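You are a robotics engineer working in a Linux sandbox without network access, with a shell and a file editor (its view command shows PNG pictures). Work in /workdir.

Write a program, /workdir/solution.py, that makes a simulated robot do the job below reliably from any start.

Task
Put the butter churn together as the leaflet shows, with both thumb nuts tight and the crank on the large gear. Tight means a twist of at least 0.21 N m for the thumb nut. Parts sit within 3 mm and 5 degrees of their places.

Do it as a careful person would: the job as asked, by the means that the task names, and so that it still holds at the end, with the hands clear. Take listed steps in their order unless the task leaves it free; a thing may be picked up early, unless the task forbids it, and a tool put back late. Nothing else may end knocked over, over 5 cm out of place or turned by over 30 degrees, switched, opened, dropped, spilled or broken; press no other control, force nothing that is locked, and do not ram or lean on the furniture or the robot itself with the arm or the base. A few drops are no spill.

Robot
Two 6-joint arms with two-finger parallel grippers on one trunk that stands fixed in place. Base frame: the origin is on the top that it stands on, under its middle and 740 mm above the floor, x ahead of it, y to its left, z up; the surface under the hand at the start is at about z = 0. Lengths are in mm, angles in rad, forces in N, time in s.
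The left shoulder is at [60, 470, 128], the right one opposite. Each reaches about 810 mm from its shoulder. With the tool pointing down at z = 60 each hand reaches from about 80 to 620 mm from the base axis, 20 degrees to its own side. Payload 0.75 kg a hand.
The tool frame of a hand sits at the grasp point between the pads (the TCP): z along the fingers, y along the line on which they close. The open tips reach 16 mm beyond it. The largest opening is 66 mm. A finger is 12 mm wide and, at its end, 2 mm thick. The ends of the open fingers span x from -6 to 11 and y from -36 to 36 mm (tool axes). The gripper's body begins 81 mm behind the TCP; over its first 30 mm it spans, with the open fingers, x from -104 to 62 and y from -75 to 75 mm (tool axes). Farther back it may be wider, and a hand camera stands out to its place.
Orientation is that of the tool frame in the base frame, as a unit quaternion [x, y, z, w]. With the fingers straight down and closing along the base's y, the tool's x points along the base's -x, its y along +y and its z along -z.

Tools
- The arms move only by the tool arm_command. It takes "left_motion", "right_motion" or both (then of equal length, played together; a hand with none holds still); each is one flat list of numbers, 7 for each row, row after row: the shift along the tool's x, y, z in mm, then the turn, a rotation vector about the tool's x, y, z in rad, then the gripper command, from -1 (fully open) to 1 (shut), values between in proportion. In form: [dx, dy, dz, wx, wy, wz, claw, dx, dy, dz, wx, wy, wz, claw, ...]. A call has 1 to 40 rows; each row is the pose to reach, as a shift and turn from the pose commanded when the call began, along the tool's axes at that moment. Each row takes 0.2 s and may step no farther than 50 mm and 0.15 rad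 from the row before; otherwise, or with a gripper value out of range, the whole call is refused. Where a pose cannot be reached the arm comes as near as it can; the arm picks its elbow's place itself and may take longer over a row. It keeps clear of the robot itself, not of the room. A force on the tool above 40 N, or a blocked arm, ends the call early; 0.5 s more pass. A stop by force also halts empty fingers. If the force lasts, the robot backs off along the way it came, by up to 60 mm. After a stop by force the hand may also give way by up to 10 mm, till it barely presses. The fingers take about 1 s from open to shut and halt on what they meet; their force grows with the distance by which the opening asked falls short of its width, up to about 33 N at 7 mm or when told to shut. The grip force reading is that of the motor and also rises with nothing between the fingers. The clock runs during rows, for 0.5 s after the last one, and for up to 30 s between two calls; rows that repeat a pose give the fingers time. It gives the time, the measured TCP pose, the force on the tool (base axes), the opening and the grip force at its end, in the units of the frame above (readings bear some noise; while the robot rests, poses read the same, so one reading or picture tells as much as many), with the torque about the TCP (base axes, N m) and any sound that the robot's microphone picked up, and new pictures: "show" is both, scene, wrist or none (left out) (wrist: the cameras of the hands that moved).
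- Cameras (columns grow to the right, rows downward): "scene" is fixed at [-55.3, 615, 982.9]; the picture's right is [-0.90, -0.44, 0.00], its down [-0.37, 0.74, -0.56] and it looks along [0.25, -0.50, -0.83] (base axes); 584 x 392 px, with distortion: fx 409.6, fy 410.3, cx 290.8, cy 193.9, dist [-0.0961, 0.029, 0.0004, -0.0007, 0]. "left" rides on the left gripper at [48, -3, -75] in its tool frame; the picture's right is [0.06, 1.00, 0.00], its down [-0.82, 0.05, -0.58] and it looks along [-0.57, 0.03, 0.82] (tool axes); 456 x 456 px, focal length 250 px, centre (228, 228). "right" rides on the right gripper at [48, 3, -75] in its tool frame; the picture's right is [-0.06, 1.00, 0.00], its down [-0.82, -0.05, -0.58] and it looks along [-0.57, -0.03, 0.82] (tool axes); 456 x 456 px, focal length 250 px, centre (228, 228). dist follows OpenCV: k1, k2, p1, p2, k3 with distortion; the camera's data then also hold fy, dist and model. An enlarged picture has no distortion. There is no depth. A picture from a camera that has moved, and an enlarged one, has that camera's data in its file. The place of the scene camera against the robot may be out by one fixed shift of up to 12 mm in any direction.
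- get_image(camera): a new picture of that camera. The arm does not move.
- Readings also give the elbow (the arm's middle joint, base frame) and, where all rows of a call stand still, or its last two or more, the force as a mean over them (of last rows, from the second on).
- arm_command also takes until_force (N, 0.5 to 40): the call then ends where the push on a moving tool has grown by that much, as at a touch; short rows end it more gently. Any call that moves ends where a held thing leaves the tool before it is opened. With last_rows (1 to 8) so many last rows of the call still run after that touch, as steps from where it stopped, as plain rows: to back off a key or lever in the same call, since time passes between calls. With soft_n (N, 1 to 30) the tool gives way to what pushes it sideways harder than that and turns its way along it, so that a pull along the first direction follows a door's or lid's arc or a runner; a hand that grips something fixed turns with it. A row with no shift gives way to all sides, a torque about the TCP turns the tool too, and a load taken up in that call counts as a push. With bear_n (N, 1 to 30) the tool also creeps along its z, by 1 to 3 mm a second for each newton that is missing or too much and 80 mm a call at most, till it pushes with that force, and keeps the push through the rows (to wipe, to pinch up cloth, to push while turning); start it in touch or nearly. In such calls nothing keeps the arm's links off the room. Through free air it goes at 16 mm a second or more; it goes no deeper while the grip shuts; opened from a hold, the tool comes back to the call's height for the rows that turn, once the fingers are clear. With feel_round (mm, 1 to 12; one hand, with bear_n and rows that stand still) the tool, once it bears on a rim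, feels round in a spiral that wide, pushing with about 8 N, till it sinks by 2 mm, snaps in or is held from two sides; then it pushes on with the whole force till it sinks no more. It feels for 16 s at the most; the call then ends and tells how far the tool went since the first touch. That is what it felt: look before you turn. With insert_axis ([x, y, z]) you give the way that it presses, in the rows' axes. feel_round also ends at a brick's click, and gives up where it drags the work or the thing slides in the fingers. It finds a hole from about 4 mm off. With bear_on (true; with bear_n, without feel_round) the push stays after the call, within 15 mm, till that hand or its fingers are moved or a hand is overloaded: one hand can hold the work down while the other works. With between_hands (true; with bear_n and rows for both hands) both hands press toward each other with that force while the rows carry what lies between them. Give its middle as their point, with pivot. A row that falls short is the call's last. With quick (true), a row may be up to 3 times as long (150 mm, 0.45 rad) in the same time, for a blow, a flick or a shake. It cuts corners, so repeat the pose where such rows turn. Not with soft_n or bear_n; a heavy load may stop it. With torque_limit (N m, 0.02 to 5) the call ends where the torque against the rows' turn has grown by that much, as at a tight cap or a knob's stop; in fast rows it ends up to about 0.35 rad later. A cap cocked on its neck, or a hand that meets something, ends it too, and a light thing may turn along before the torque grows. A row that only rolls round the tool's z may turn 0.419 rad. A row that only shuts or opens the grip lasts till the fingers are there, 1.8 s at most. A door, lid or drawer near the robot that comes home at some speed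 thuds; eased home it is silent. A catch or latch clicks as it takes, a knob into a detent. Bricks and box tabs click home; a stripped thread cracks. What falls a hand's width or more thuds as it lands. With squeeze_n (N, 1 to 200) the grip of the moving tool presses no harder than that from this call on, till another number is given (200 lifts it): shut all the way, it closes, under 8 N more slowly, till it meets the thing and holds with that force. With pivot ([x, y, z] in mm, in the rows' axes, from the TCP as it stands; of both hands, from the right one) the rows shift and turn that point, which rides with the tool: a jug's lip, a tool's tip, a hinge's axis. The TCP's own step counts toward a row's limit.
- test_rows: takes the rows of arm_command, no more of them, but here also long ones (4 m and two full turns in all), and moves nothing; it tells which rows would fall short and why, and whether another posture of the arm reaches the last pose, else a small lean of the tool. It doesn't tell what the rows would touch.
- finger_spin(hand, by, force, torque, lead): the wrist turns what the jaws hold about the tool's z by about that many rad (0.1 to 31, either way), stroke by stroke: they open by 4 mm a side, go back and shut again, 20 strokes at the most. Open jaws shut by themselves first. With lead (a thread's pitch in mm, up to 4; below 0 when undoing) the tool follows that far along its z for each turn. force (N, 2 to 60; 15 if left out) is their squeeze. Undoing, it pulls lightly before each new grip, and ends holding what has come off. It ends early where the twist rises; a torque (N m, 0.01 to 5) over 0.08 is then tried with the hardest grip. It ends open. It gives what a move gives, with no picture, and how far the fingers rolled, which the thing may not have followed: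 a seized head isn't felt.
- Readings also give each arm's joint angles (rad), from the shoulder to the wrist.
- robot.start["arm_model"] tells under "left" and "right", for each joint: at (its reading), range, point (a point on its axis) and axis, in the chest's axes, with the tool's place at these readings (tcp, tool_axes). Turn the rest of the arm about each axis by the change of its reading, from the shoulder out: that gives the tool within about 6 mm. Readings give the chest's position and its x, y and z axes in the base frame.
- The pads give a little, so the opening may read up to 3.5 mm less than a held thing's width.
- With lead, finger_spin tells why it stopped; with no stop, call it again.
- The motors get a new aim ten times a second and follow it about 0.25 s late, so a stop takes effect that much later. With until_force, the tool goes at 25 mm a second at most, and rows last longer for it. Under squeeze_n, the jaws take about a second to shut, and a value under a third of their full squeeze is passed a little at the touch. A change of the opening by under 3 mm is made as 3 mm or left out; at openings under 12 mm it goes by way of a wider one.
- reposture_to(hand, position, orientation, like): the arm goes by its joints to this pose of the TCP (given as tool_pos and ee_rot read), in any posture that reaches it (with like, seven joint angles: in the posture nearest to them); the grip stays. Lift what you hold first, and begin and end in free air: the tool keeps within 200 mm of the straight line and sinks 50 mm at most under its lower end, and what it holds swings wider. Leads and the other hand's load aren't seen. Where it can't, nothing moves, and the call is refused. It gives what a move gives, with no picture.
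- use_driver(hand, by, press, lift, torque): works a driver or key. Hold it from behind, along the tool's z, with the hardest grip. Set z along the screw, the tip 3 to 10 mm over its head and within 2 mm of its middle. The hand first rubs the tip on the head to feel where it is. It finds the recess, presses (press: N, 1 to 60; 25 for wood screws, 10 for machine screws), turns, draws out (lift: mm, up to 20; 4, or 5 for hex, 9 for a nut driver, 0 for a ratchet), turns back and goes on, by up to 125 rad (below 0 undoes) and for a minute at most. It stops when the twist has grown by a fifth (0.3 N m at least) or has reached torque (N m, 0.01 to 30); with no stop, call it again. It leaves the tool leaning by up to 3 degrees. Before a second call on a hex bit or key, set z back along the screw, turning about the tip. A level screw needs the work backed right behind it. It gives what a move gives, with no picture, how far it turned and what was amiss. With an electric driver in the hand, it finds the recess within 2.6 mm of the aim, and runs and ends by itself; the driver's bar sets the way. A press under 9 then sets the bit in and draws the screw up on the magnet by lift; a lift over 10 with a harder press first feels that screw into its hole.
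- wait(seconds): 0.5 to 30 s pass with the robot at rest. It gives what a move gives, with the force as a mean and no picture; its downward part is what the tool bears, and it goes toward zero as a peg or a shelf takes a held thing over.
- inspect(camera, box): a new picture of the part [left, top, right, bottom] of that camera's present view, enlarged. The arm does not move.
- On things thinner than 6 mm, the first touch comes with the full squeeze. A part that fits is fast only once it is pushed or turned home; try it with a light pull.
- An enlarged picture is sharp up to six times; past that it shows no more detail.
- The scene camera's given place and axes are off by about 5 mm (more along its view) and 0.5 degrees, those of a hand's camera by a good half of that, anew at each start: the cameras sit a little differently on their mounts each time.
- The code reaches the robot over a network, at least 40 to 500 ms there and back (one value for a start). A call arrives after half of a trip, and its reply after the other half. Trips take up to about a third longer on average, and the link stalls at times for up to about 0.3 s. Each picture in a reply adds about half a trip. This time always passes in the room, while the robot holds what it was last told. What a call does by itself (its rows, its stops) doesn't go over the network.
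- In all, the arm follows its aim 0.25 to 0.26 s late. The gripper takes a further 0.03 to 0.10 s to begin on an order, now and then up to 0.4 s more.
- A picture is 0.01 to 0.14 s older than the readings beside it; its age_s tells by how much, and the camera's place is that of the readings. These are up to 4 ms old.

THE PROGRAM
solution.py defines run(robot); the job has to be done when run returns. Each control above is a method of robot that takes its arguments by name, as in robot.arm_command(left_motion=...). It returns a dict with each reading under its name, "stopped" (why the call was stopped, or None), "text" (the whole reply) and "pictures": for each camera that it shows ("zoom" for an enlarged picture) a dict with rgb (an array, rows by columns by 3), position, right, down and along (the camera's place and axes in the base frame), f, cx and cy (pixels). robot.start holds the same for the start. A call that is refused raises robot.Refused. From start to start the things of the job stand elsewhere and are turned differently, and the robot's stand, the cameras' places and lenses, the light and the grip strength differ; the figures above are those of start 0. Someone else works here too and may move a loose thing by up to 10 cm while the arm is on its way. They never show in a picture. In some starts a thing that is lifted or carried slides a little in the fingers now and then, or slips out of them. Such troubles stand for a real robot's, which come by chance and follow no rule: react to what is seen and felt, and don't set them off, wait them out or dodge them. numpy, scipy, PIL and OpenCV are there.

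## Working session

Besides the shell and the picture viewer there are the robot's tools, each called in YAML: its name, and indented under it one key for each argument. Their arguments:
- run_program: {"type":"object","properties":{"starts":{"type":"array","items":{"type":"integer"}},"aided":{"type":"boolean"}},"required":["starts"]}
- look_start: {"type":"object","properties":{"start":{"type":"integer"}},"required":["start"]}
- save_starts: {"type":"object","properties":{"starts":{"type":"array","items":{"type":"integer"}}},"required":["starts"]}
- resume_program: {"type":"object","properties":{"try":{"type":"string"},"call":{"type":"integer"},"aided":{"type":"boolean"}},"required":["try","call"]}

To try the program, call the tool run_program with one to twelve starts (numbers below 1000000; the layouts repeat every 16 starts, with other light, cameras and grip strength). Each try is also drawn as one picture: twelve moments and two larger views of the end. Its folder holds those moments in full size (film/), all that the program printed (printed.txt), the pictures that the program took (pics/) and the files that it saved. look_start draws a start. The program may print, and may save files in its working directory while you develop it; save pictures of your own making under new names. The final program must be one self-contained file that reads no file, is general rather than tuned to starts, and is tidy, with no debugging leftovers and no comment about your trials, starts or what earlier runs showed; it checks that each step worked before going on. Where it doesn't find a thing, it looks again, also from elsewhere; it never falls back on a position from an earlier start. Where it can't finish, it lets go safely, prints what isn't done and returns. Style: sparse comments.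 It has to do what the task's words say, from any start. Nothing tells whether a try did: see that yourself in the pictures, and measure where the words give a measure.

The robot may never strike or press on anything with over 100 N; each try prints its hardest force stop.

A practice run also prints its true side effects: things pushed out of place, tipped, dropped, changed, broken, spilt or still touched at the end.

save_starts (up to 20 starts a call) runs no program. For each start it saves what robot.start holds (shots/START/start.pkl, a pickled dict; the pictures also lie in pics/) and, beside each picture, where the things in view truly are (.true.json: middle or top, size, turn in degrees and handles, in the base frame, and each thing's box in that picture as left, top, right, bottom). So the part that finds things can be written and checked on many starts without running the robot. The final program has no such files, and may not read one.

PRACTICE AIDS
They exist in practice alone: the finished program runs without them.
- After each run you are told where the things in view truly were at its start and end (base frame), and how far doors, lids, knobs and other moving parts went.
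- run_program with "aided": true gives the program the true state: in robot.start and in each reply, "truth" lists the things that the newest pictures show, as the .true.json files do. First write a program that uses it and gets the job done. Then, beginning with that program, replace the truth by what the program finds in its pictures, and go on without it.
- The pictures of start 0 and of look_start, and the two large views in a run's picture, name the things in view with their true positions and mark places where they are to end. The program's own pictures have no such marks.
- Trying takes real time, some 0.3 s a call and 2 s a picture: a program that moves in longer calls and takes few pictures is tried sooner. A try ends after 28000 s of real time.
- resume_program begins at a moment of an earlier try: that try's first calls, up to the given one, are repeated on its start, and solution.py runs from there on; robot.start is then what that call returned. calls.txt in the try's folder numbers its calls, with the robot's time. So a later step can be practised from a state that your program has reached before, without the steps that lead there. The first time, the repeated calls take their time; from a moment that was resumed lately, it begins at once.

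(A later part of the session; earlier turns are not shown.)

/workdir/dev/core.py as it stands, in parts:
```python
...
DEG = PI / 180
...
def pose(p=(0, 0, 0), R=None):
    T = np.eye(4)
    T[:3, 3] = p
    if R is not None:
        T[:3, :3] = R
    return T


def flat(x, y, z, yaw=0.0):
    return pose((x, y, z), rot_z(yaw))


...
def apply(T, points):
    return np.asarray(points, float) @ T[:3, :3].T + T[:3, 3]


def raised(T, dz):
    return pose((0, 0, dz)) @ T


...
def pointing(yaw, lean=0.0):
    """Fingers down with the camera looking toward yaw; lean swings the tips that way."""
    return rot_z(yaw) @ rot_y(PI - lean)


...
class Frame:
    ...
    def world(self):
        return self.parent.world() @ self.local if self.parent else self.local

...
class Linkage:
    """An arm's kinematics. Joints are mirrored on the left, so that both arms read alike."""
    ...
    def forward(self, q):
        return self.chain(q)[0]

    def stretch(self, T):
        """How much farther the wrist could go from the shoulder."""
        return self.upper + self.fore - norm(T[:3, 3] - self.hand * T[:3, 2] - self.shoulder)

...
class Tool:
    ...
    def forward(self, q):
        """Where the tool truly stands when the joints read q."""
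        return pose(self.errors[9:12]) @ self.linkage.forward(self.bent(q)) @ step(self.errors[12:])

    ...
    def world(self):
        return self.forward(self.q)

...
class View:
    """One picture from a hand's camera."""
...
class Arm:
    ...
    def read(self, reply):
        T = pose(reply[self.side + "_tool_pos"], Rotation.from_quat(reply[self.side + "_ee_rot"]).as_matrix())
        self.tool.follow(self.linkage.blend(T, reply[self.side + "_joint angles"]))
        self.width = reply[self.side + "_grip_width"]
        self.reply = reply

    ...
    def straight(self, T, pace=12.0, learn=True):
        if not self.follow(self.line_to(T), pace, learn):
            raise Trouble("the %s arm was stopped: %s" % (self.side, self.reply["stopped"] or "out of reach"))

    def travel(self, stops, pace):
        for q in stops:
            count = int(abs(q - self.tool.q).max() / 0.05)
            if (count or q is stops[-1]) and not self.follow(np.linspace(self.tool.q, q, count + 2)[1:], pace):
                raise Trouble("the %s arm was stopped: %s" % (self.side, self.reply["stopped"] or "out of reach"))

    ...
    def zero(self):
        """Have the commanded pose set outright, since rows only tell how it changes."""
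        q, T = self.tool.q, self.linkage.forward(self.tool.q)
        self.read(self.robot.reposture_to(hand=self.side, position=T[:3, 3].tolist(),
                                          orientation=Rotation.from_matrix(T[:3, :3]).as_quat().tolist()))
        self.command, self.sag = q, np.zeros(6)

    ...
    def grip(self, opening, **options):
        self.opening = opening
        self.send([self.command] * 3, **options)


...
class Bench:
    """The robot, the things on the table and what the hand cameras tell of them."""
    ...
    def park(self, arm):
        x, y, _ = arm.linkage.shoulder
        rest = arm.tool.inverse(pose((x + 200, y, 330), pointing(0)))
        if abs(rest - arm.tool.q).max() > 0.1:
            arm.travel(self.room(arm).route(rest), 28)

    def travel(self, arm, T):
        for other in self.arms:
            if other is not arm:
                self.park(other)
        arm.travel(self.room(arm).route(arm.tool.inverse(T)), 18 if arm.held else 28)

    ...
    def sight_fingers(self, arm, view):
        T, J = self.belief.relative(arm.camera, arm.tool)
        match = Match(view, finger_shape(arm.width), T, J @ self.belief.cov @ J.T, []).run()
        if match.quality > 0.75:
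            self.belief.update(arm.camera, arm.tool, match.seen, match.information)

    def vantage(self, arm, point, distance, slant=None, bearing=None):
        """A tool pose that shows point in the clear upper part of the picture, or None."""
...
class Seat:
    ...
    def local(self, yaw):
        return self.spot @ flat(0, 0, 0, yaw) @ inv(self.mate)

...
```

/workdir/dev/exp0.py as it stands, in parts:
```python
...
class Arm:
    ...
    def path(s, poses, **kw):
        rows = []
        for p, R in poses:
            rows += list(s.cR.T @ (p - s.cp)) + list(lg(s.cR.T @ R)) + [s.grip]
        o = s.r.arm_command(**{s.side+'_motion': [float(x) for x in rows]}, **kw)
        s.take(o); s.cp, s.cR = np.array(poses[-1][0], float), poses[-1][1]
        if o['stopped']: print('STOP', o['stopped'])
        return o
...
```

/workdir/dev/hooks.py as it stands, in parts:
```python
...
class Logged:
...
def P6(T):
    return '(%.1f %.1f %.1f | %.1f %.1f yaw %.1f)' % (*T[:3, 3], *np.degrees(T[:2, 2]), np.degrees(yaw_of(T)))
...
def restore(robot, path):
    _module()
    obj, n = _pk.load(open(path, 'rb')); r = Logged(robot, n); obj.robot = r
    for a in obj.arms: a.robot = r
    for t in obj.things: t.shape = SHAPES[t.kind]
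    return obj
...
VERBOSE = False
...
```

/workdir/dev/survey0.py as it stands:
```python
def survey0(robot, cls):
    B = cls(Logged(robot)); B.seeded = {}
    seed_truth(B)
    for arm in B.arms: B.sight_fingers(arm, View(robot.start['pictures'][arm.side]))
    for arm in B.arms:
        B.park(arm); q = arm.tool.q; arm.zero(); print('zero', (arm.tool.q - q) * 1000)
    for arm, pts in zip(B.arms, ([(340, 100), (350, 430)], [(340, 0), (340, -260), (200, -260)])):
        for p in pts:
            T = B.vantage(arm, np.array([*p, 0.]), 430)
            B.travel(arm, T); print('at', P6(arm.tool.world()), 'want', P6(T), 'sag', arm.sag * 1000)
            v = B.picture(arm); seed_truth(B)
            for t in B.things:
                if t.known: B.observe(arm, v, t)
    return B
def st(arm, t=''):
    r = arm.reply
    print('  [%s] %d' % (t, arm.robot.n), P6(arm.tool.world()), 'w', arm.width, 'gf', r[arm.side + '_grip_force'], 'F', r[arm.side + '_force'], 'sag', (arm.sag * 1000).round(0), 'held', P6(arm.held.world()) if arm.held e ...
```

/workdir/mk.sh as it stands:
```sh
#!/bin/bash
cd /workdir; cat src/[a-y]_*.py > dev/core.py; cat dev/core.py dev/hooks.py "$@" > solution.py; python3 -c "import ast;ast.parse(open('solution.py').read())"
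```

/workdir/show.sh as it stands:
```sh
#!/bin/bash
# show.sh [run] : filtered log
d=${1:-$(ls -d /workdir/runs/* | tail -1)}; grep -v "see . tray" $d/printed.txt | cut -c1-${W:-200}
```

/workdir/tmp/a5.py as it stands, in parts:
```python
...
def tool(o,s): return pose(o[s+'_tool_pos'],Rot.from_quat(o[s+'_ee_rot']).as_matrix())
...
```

```bash
cd /workdir && W=230 ./show.sh | grep -v " see "
```

```text
nut (-85.3 0.3 154.0 | 0.3 0.7 yaw 134.1) lid (-0.7 0.0 129.6 | -0.1 0.1 yaw 0.2) stand (303.5 27.1 0.2 | -0.0 -0.0 yaw 6.3) [([304.0, 27.0, 82.0], 6.0), ([219.0, 18.0, 163.0], 140.0)]
   rolled to -2.616 cmd -2.62 torque [-0.18, 0.04, -0.01] F [1.5, 5.1, 0.4] w 38.1 0.0 309.2
  [] 222 (219.1 18.5 175.4 | 0.1 0.1 yaw -113.4) w 38.1 gf 0.0 F [4.3, 14.2, 2.9] sag [  0. -23.  -5.   1.  -2.   1.] held None
nut (-85.5 0.1 154.4 | 0.2 0.5 yaw 134.3) lid (-0.7 0.0 129.6 | -0.1 0.0 yaw 0.3) stand (303.7 26.6 0.2 | -0.0 0.0 yaw 6.2) [([304.0, 27.0, 82.0], 6.0), ([219.0, 18.0, 163.0], 140.0)]
   rolled to 2.615 cmd 2.62 torque [0.19, -0.02, 0.01] F [-0.2, -1.0, -2.4] w 25.2 18.5 318.7
   rolled to -2.615 cmd -2.62 torque [-0.15, 0.11, -0.03] F [2.7, 8.2, 1.2] w 38.1 0.1 323.5
  [] 230 (218.9 18.6 176.0 | 0.1 0.2 yaw -76.5) w 38.1 gf 0.1 F [2.7, 4.9, 2.7] sag [ -0. -23.  -5.   1.  -2.   1.] held None
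nut (-85.4 0.2 154.2 | 0.2 0.3 yaw 143.0) lid (-0.8 0.0 129.6 | -0.1 -0.0 yaw 0.3) stand (303.0 25.7 0.2 | -0.0 0.0 yaw 6.8) [([302.0, 25.0, 82.0], 7.0), ([218.0, 16.0, 162.0], -150.0)]
   rolled to 2.616 cmd 2.62 torque [-0.17, 0.1, 0.02] F [2.2, 10.4, 6.7] w 25.9 17.8 334.6
   rolled to -2.614 cmd -2.62 torque [0.02, -0.06, 0.04] F [-0.8, -2.6, -1.2] w 37.8 0.1 340.3
  [] 236 (218.5 16.0 175.4 | -0.0 0.1 yaw -29.2) w 37.8 gf 0.1 F [5.8, 13.4, 3.2] sag [  0. -23.  -5.   1.  -1.   2.] held None
nut (-85.3 0.2 153.8 | 0.2 0.2 yaw 143.4) lid (-0.8 0.0 129.6 | -0.1 -0.0 yaw 0.3) stand (301.0 25.6 0.2 | -0.0 0.0 yaw 6.3) [([300.0, 26.0, 82.0], 6.0), ([216.0, 17.0, 161.0], -90.0)]
   rolled to 2.609 cmd 2.62 torque [0.02, 0.07, 0.06] F [1.3, 5.1, 0.8] w 25.2 19.6 349.2
   rolled to -2.615 cmd -2.62 torque [-0.07, -0.02, -0.01] F [2.1, 6.6, 0.8] w 38.1 0.1 354.8
  [] 242 (215.4 16.4 174.4 | -0.0 -0.1 yaw -91.6) w 38.1 gf 0.1 F [-3.1, -8.2, -2.0] sag [ -0. -22.  -6.   1.  -1.   1.] held None
nut (-85.1 0.2 153.3 | 0.1 0.1 yaw 157.2) lid (-0.8 -0.0 129.6 | -0.1 -0.1 yaw 0.3) stand (299.2 24.5 0.2 | -0.0 0.0 yaw 6.8) [([299.0, 24.0, 82.0], 7.0), ([214.0, 14.0, 160.0], -16.0)]
   rolled to 2.609 cmd 2.62 torque [0.03, -0.03, 0.04] F [0.1, 2.7, 0.0] w 25.5 18.5 365.9
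   rolled to -2.616 cmd -2.62 torque [-0.03, -0.05, -0.01] F [-0.8, -0.8, 0.6] w 37.8 0.0 370.7
  [] 248 (214.5 14.8 174.2 | -0.0 -0.0 yaw -156.4) w 37.8 gf 0.1 F [5.3, 13.5, 2.7] sag [ -0. -23.  -6.   1.  -1.   2.] held None
nut (-84.9 0.3 152.7 | -0.1 0.2 yaw 158.3) lid (-0.8 -0.0 129.6 | -0.1 -0.1 yaw 0.3) stand (297.3 25.2 0.2 | -0.0 0.0 yaw 5.7) [([297.0, 26.0, 82.0], 6.0), ([212.0, 17.0, 159.0], 44.0)]
   rolled to 2.609 cmd 2.62 torque [-0.16, -0.05, 0.06] F [3.0, 7.7, -0.4] w 26.9 18.2 380.2
   rolled to -2.612 cmd -2.62 torque [0.18, -0.1, -0.01] F [0.9, 1.1, -2.7] w 38.1 0.0 385.8
  [] 255 (212.1 16.8 174.5 | -0.0 0.1 yaw -18.2) w 38.1 gf 0.1 F [-3.4, -9.5, -3.4] sag [ -0. -20.  -9.   1.  -1.   2.] held None
nut (-84.9 0.3 152.7 | -0.1 0.2 yaw 158.3) lid (-0.8 -0.0 129.7 | -0.1 -0.1 yaw 0.3) stand (296.7 24.6 0.2 | -0.0 0.0 yaw 6.3) [([296.0, 25.0, 82.0], 6.0), ([212.0, 16.0, 158.0], 107.0)]
   rolled to 2.612 cmd 2.62 torque [-0.04, 0.02, 0.03] F [-0.8, 0.2, 0.2] w 25.2 19.4 395.9
   rolled to -2.615 cmd -2.62 torque [0.13, 0.03, 0.0] F [-1.9, -6.7, -3.0] w 38.1 0.2 400.7
  [] 261 (212.0 15.8 173.6 | -0.1 0.2 yaw -0.0) w 38.1 gf 0.0 F [3.5, 13.5, 3.1] sag [ -0. -19. -10.  -0.   1.   2.] held None
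nut (-84.9 0.3 152.7 | -0.1 0.2 yaw 158.3) lid (-0.8 -0.0 129.6 | -0.1 -0.1 yaw 0.3) stand (295.5 25.5 0.1 | -0.0 0.0 yaw 5.5) [([295.0, 26.0, 82.0], 6.0), ([211.0, 18.0, 157.0], 169.0)]
   rolled to 2.611 cmd 2.62 torque [-0.02, 0.01, 0.05] F [-1.2, -0.7, -0.9] w 26.9 17.7 409.8
   rolled to -2.613 cmd -2.62 torque [0.02, 0.0, 0.01] F [0.6, 1.9, -1.6] w 38.1 0.0 414.8
  [] 267 (210.8 17.1 174.0 | 0.0 -0.1 yaw 3.1) w 38.1 gf 0.0 F [-3.7, -10.3, -4.0] sag [ -0. -19. -11.   0.   1.   2.] held None
nut (-84.9 0.3 152.7 | -0.1 0.2 yaw 158.3) lid (-0.8 -0.0 129.7 | -0.1 -0.1 yaw 0.2) stand (294.5 24.7 0.1 | -0.0 0.0 yaw 6.2) [([294.0, 25.0, 82.0], 6.0), ([209.0, 16.0, 156.0], -130.0)]
  !! STOP 270 stopped in row 13 (right hand): the torque grew by the amount asked; the commanded pose is now the measured one
  >> 270 arm_command stopped in row 13 (right hand): the torque grew by the amount asked; the commanded pose is now the measured one
   rolled to -0.317 cmd 2.62 torque [0.0, 0.03, -0.14] F [-1.4, -3.4, -2.3] w 25.2 17.4 423.5
== CHECKPOINT snug call 270
nut (-84.9 0.3 152.6 | -0.0 0.2 yaw 158.3) lid (-0.8 -0.0 129.6 | -0.1 -0.1 yaw 0.3) stand (292.7 26.7 0.2 | -0.0 0.0 yaw 4.5) [([292.0, 28.0, 82.0], 4.0), ([207.0, 22.0, 155.0], 113.0)]
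   rolled to -0.313 cmd -0.26732925704682037 torque [-0.14, 0.06, 0.21] F [2.0, 4.7, 4.1] w 24.8 32.2 426.3
   rolled to -0.27 cmd -0.21732925704682038 torque [0.03, 0.01, 0.25] F [0.1, -2.0, 0.7] w 24.8 32.6 427.5
   rolled to -0.224 cmd -0.1673292570468204 torque [-0.21, -0.02, 0.31] F [2.0, 5.4, 4.3] w 24.8 32.0 428.6
   rolled to -0.181 cmd -0.11732925704682039 torque [-0.13, -0.02, 0.35] F [0.6, -0.5, 1.7] w 24.8 32.0 429.9
nut (-84.9 0.3 152.6 | -0.0 0.2 yaw 158.3) lid (-0.8 -0.0 129.6 | -0.1 -0.1 yaw 0.2) stand (292.4 26.9 0.2 | -0.0 0.0 yaw 4.2) [([292.0, 28.0, 82.0], 4.0), ([207.0, 22.0, 155.0], 106.0)]
   rolled to -0.137 cmd -0.06732925704682038 torque [-0.21, -0.05, 0.4] F [1.8, 3.9, 3.5] w 24.8 32.6 431.5
   rolled to -0.09 cmd -0.01732925704682038 torque [-0.23, -0.06, 0.42] F [1.9, 5.8, 3.3] w 24.8 32.9 432.7
   rolled to -0.037 cmd 0.03267074295317962 torque [0.2, -0.04, 0.4] F [-1.8, -6.0, -6.5] w 24.8 32.7 433.9
   rolled to 0.004 cmd 0.08267074295317962 torque [-0.08, -0.03, 0.47] F [3.0, 5.1, 5.4] w 25.2 32.7 435.1
nut (-84.9 0.3 152.6 | -0.0 0.2 yaw 158.3) lid (-0.8 -0.0 129.5 | -0.1 -0.1 yaw 0.2) stand (292.3 27.2 0.2 | -0.0 0.0 yaw 4.5) [([292.0, 28.0, 82.0], 4.0), ([207.0, 22.0, 155.0], 100.0)]
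   rolled to 0.059 cmd 0.13267074295317963 torque [-0.05, -0.08, 0.45] F [0.2, -1.6, 0.8] w 25.2 33.1 436.6
   rolled to 0.108 cmd 0.18267074295317964 torque [-0.17, 0.16, 0.46] F [2.4, 6.3, 8.7] w 25.5 33.0 437.8
   rolled to 0.195 cmd 0.23267074295317963 torque [0.21, 0.21, 0.06] F [-0.2, 4.1, 0.5] w 24.8 32.5 439.0
   rolled to 0.257 cmd 0.2826707429531796 torque [0.06, 0.06, -0.01] F [-3.5, -7.6, -2.8] w 23.4 26.8 440.2
nut (-84.9 0.3 152.6 | -0.0 0.2 yaw 158.3) lid (-0.8 -0.1 129.5 | -0.1 -0.1 yaw 0.2) stand (292.0 27.9 0.2 | -0.0 0.0 yaw 3.9) [([292.0, 29.0, 82.0], 4.0), ([207.0, 23.0, 155.0], 98.0)]
   rolled to 0.311 cmd 0.3326707429531796 torque [0.1, 0.03, 0.03] F [-4.3, -10.0, -4.4] w 22.8 31.7 442.3
   rolled to 0.352 cmd 0.3826707429531796 torque [-0.26, 0.01, 0.04] F [-1.9, -3.2, 4.6] w 22.0 29.2 443.6
   rolled to 0.397 cmd 0.4326707429531796 torque [-0.17, 0.16, 0.1] F [-1.1, 1.0, 4.0] w 21.7 28.1 444.8
   rolled to 0.445 cmd 0.4826707429531796 torque [0.04, -0.06, 0.13] F [-4.4, -9.5, -3.3] w 21.3 26.2 446.0
nut (-84.9 0.3 152.6 | -0.0 0.2 yaw 158.3) lid (-0.8 -0.1 129.5 | -0.1 -0.1 yaw 0.2) stand (291.9 29.0 0.2 | -0.0 0.0 yaw 3.3) [([291.0, 30.0, 82.0], 3.0), ([206.0, 25.0, 155.0], 98.0)]
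   rolled to 0.488 cmd 0.5326707429531796 torque [0.08, -0.1, 0.15] F [-7.0, -14.4, -5.8] w 21.0 32.3 447.5
   rolled to 0.539 cmd 0.5826707429531797 torque [-0.3, 0.15, 0.16] F [-1.6, -3.7, 3.9] w 19.9 29.2 448.8
  !! STOP 295 stopped in row 1 (right hand): the held thing left the tool; the commanded pose is now the measured one
  >> 295 arm_command stopped in row 1 (right hand): the held thing left the tool; the commanded pose is now the measured one
   rolled to 0.569 cmd 0.6326707429531797 torque [0.08, 0.03, 0.03] F [1.3, -0.8, 1.2] w 0.0 25.4 449.9
   rolled to 0.616 cmd 0.6188932291595912 torque [-0.05, 0.02, 0.01] F [-0.5, -1.3, -0.6] w 0.0 26.3 451.1
nut (-84.9 0.3 152.6 | -0.0 0.2 yaw 158.3) lid (-0.8 -0.1 129.5 | -0.1 -0.1 yaw 0.2) stand (291.8 32.3 0.1 | -0.0 0.0 yaw 1.0) [([291.0, 34.0, 82.0], 1.0), ([206.0, 33.0, 155.0], 95.0)]
   rolled to 0.665 cmd 0.6688932291595913 torque [-0.05, -0.05, 0.01] F [-1.1, -2.0, -0.1] w 0.0 25.4 452.6
   rolled to 0.71 cmd 0.7188932291595913 torque [-0.15, 0.02, 0.02] F [1.4, 5.4, 2.5] w 0.0 26.4 453.8
   rolled to 0.76 cmd 0.7688932291595914 torque [-0.16, 0.02, 0.01] F [1.3, 5.6, 2.6] w 0.0 25.7 454.9
   rolled to 0.811 cmd 0.8188932291595914 torque [-0.17, 0.0, -0.01] F [2.0, 5.9, 2.7] w 0.0 25.7 456.1
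nut (-84.9 0.3 152.6 | -0.1 0.2 yaw 158.3) lid (-0.8 -0.1 129.6 | -0.1 -0.1 yaw 0.2) stand (291.4 32.9 0.1 | -0.0 0.0 yaw 0.7) [([291.0, 34.0, 82.0], 1.0), ([206.0, 33.0, 155.0], 95.0)]
```

```bash
cd /workdir && cat > tmp/reach.py <<'EOF'
import sys, json, pickle, glob
sys.path.insert(0,'dev')
from core import *
np.set_printoptions(precision=0, suppress=True)
for s in range(16):
    st = pickle.load(open(f'shots/{s}/start.pkl','rb'))
    th = {}
    for f in glob.glob(f'shots/{s}/pics/*.true.json'):
        for t in json.load(open(f))['things']: th[t['name']+(str(t['centre'][1]>100) if 'nut' in t['name'] else '')] = t
    S = th['churn stand']; T = flat(*S['centre'][:2], 0, S['yaw']*DEG)
    L = [Linkage(st, side) for side in ('left','right')]
    def marg(p): return np.array([l.stretch(pose(p, pointing(0))) for l in L])
    print(s, S['centre'][:2], S['yaw'], 'posts', [marg(apply(T,(x,0,186))) for x in (-85,85)], 'centre', marg(apply(T,(0,0,200))), 'dasher', marg(apply(T,(0,0,270))), 'leaflet', th['churn leaflet']['centre'][:2] if 'churn leaflet' in th else None)
print(L[0].upper, L[0].fore, L[0].hand, L[0].crook, L[0].shoulder)
for b in (.15,.22,.3,.4): print(b, L[0].upper+L[0].fore-np.sqrt(L[0].upper**2+L[0].fore**2+2*L[0].upper*L[0].fore*np.cos(b)))
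EOF
python3 tmp/reach.py; grep -h "gf\|grip_force" runs/00*/printed.txt | head
```

```text
0 [304.0, 27.0] 6.0 posts [array([62., 31.]), array([  3., -50.])] centre [ 32. -11.] dasher [ -5. -45.] leaflet [613.0, 80.0]
1 [262.0, 250.0] 104.0 posts [array([ 150., -117.]), array([ 262., -256.])] centre [ 202. -190.] dasher [ 152. -216.] leaflet [563.0, 230.0]
2 [319.0, 0.0] 30.0 posts [array([ 3., 73.]), array([  6., -57.])] centre [4. 4.] dasher [-30. -30.] leaflet None
3 [299.0, 58.0] 95.0 posts [array([-6., 37.]), array([129., -98.])] centre [ 58. -34.] dasher [ 20. -67.] leaflet [559.0, 22.0]
4 [348.0, -51.0] 172.0 posts [array([-93.,  -3.]), array([-0., 64.])] centre [-49.  29.] dasher [-81.  -7.] leaflet None
5 [311.0, -128.0] -25.0 posts [array([-37., 116.]), array([-153.,   88.])] centre [-97. 102.] dasher [-127.   61.] leaflet None
6 [283.0, 36.0] 136.0 posts [array([-19.,  17.]), array([123., -36.])] centre [ 47. -10.] dasher [ 10. -44.] leaflet [563.0, 30.0]
7 [293.0, 128.0] 177.0 posts [array([  70., -115.]), array([156., -66.])] centre [111. -91.] dasher [  69. -121.] leaflet [563.0, 80.0]
8 [408.0, -63.0] -76.0 posts [array([ -8., -37.]), array([-156.,   51.])] centre [-86.   5.] dasher [-117.  -29.] leaflet None
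9 [358.0, 29.0] 40.0 posts [array([ 1., 42.]), array([  16., -105.])] centre [  8. -36.] dasher [-27. -68.] leaflet [613.0, -20.0]
10 [416.0, -23.0] 97.0 posts [array([-125.,   30.]), array([ 12., -78.])] centre [-60. -27.] dasher [-92. -60.] leaflet None
11 [415.0, -13.0] 87.0 posts [array([-110.,   33.]), array([ 11., -94.])] centre [-52. -33.] dasher [-84. -66.] leaflet [614.0, 29.0]
12 [344.0, 41.0] -53.0 posts [array([105., -69.]), array([-47.,  -7.])] centre [ 24. -39.] dasher [-12. -71.] leaflet [613.0, 30.0]
13 [296.0, -18.0] -146.0 posts [array([ 11., -34.]), array([-11.,  99.])] centre [-1. 28.] dasher [-35.  -8.] leaflet [563.0, -44.0]
14 [340.0, 73.0] -145.0 posts [array([  49., -128.]), array([50., 10.])] centre [ 49. -63.] dasher [ 12. -94.] leaflet [603.0, 141.0]
15 [333.0, -42.0] -3.0 posts [array([ 6., 68.]), array([-73.,  -6.])] centre [-35.  30.] dasher [-68.  -6.] leaflet None
305.85882364254263 300.04468000616174 199.78062969166956 0.19594859037813794 [ 60. 470. 128.]
0.15 1.7031478940947409
0.22 3.661683200278958
0.3 6.803013185376358
0.4 12.076606901638229
dict_keys(['stopped', 'text', 'clock', 'left_tool_pos', 'left_ee_rot', 'left_force', 'left_torque', 'left_grip_width', 'left_grip_force', 'left_joint angles', 'left_elbow', 'right_tool_pos', 'right_ee_rot', 'right_force', 'right_torque', 'right_grip_width', 'right_grip_force', 'right_joint angles', 'right_elbow', 'chest position', 'chest axes', 'truth', 'pictures', 'arm_model'])
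left_grip_force: 0.0
right_grip_force: 0.1
left_grip_force: 0.1
right_grip_force: 25.8
left_grip_force: 0.1
right_grip_force: 25.6
```

```bash
cd /workdir && cat > dev/e12.py <<'EOF'
def run(robot):
    global VERBOSE
    B = restore(robot, '/workdir/runs/018_start0/ck_snug.pkl')
    arm = B.arms[1]
    def pr(t): print(t, ((arm.tool.q - q0) * 1000).round(1), 'cmd-q', ((arm.command - arm.tool.q) * 1000).round(1), 'sag', (arm.sag * 1000).round(1), P6(arm.tool.world()), arm.reply['right_force'])
    q0 = arm.tool.q.copy(); pr('stop')
    arm.grip(38); pr('open'); arm.grip(38); pr('open')
    arm.straight(raised(arm.tool.world(), 40), 8, False); pr('up')
    arm.straight(raised(arm.tool.world(), 10), 8, True); pr('up')
    arm.straight(raised(arm.tool.world(), -10), 8, True); pr('down')
    T = arm.linkage.forward(arm.command)
    arm.read(B.robot.reposture_to(hand='right', position=T[:3, 3].tolist(), orientation=Rotation.from_matrix(T[:3, :3]).as_quat().tolist())); pr('reposture to command')
    arm.straight(raised(arm.tool.world(), 10), 8, False); pr('up')
    arm.straight(raised(arm.tool.world(), -10), 8, False); pr('down')
EOF
./mk.sh dev/survey0.py dev/e12.py
```

```text
(no output)
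```

resume_program:
  try: "018_start0"
  call: 270
  aided: true

```text
start 0: the program ran to its end; ended at 436 s after 8 calls; force stops 0; side effects: none; picture: runs/019_start0/film.png
truly, at the start (base frame, mm): churn stand middle [304.0, 27.0, 82.0], turned 6.0 degrees; churn jar middle [444.0, 378.0, 64.0], turned -89.0 degrees; churn dasher middle [311.0, 461.0, 77.0], turned 52.0 degrees; churn lid middle [441.0, -282.0, 22.0], turned 81.0 degrees; small gear middle [338.0, -225.0, 14.0], turned -90.0 degrees; large gear middle [298.0, -165.0, 22.0], turned -90.0 degrees; churn crank middle [153.0, -281.0, 22.0], turned -26.0 degrees; thumb nut middle [475.0, 462.0, 12.0], turned -84.0 degrees; thumb nut middle [279.0, -348.0, 12.0], turned -24.0 degrees; churn leaflet middle [613.0, 80.0, 133.0], turned -90.0 degrees; grey prep tray middle [368.0, -240.0, 6.0], turned -90.0 degrees; teal prep tray middle [389.0, 432.0, 6.0], turned -89.0 degrees
truly, at the end (base frame, mm): churn stand middle [292.0, 28.0, 82.0], turned 4.0 degrees; churn jar middle [293.0, 28.0, 76.0], turned -126.0 degrees; churn dasher middle [291.0, 28.0, 95.0], turned 4.0 degrees; churn lid middle [291.0, 28.0, 148.0], turned 5.0 degrees; large gear middle [298.0, -166.0, 22.0], turned -90.0 degrees; churn crank middle [153.0, -281.0, 22.0], turned -26.0 degrees; thumb nut middle [475.0, 462.0, 12.0], turned -84.0 degrees; thumb nut middle [207.0, 22.0, 155.0], turned 113.0 degrees; teal prep tray middle [389.0, 432.0, 6.0], turned -89.0 degrees; grey prep tray middle [368.0, -241.0, 6.0], turned -90.0 degrees; churn leaflet middle [613.0, 80.0, 133.0], turned -90.0 degrees
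stop [0. 0. 0. 0. 0. 0.] cmd-q [ -4.7 -12.   -6.8  -0.4  -6.6   0. ] sag [ -0.2 -18.9 -10.9   0.    1.1   2.1] (206.9 18.4 173.1 | -0.2 -0.5 yaw 39.3) [-1.4, -3.4, -2.3]
open [ -0.1   0.7  -1.6  -0.3   0.3 -15.4] cmd-q [ -4.6 -12.7  -5.2  -0.   -6.9  15.4] sag [ -0.2 -18.9 -10.9   0.    1.1   2.1] (207.1 18.6 173.2 | -0.2 -0.5 yaw 41.8) [-0.8, -2.2, -1.0]
open [ -0.1   0.9  -1.9  -0.3   0.2 -15.3] cmd-q [ -4.6 -12.8  -4.9  -0.   -6.7  15.3] sag [ -0.2 -18.9 -10.9   0.    1.1   2.1] (207.1 18.7 173.2 | -0.2 -0.4 yaw 41.2) [-0.7, -2.8, -1.0]
up [  -0.1   32.3 -198.7    2.9  166.3  -31.8] cmd-q [ -1.5   2.2 -22.2  -3.3   2.7  19.8] sag [ -0.2 -18.9 -10.9   0.    1.1   2.1] (206.0 17.1 215.1 | -0.4 -0.4 yaw 5.3) [-4.0, -11.7, -5.8]
up [   0.6   55.5 -281.8    1.6  230.8  -45.3] cmd-q [ -2.2  -8.8  -2.1   0.4 -10.1  16.9] sag [ -0.4 -19.9  -6.9   0.4  -3.2   6.2] (205.5 16.1 227.2 | -0.4 -0.7 yaw 30.3) [-4.1, -12.2, -5.1]
down [   0.7   42.1 -228.8    0.7  196.   -59.7] cmd-q [ -1.8 -41.   16.7   1.2 -22.7  21.6] sag [ -0.4 -22.2  -1.2   0.7  -8.1  10.5] (205.6 15.8 218.8 | -0.4 -1.0 yaw 39.9) [4.7, 15.7, 4.8]
reposture to command [   0.9   33.7 -207.     0.7  175.5  -41.3] cmd-q [ -2.1 -32.7  -5.1   1.1  -2.2   3.2] sag [ -0.4 -22.2  -1.2   0.7  -8.1  10.5] (205.7 16.5 216.8 | -0.3 -0.6 yaw 33.3) [0.9, 2.5, -1.5]
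up [   0.9   43.5 -255.6    1.4  206.7  -34.6] cmd-q [ -1.8   2.3 -28.7   0.5  14.8   2.9] sag [ -0.4 -22.2  -1.2   0.7  -8.1  10.5] (205.7 16.9 225.8 | -0.2 -0.2 yaw -14.2) [-4.1, -12.0, -5.0]
down [   0.2   24.1 -182.1    2.8  147.2  -24. ] cmd-q [ -1.1 -35.4  -1.6  -0.9  -1.2  -1.4] sag [ -0.4 -22.2  -1.2   0.7  -8.1  10.5] (206.2 18.2 214.6 | -0.2 0.2 yaw -173.7) [4.8, 14.4, 4.6]
```

```bash
cd /workdir && cat > dev/e13.py <<'EOF'
def run(robot):
    B = Bench(Logged(robot)); out = []
    for arm in B.arms: B.sight_fingers(arm, View(robot.start['pictures'][arm.side]))
    for arm in B.arms:
        B.park(arm); arm.zero()
    for arm, pts in zip(B.arms, ([(330, 480), (330, 160)], [(330, -60), (330, -330), (150, -250)])):
        for p in pts:
            T = B.vantage(arm, np.array([*p, 0.]), 430)
            B.travel(arm, T); print('at', P6(arm.tool.world()), P6(arm.camera.world()))
            r = B.robot.get_image(camera=arm.side)
            out.append(dict(side=arm.side, q=arm.tool.q.copy(), pic=r['pictures'][arm.side], truth=r.get('truth'), mount=arm.camera.local.copy(), width=arm.width))
    _pk.dump((robot.start, out), open('survey.pkl', 'wb'))
EOF
./mk.sh dev/survey0.py dev/e13.py
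```

```text
(no output)
```

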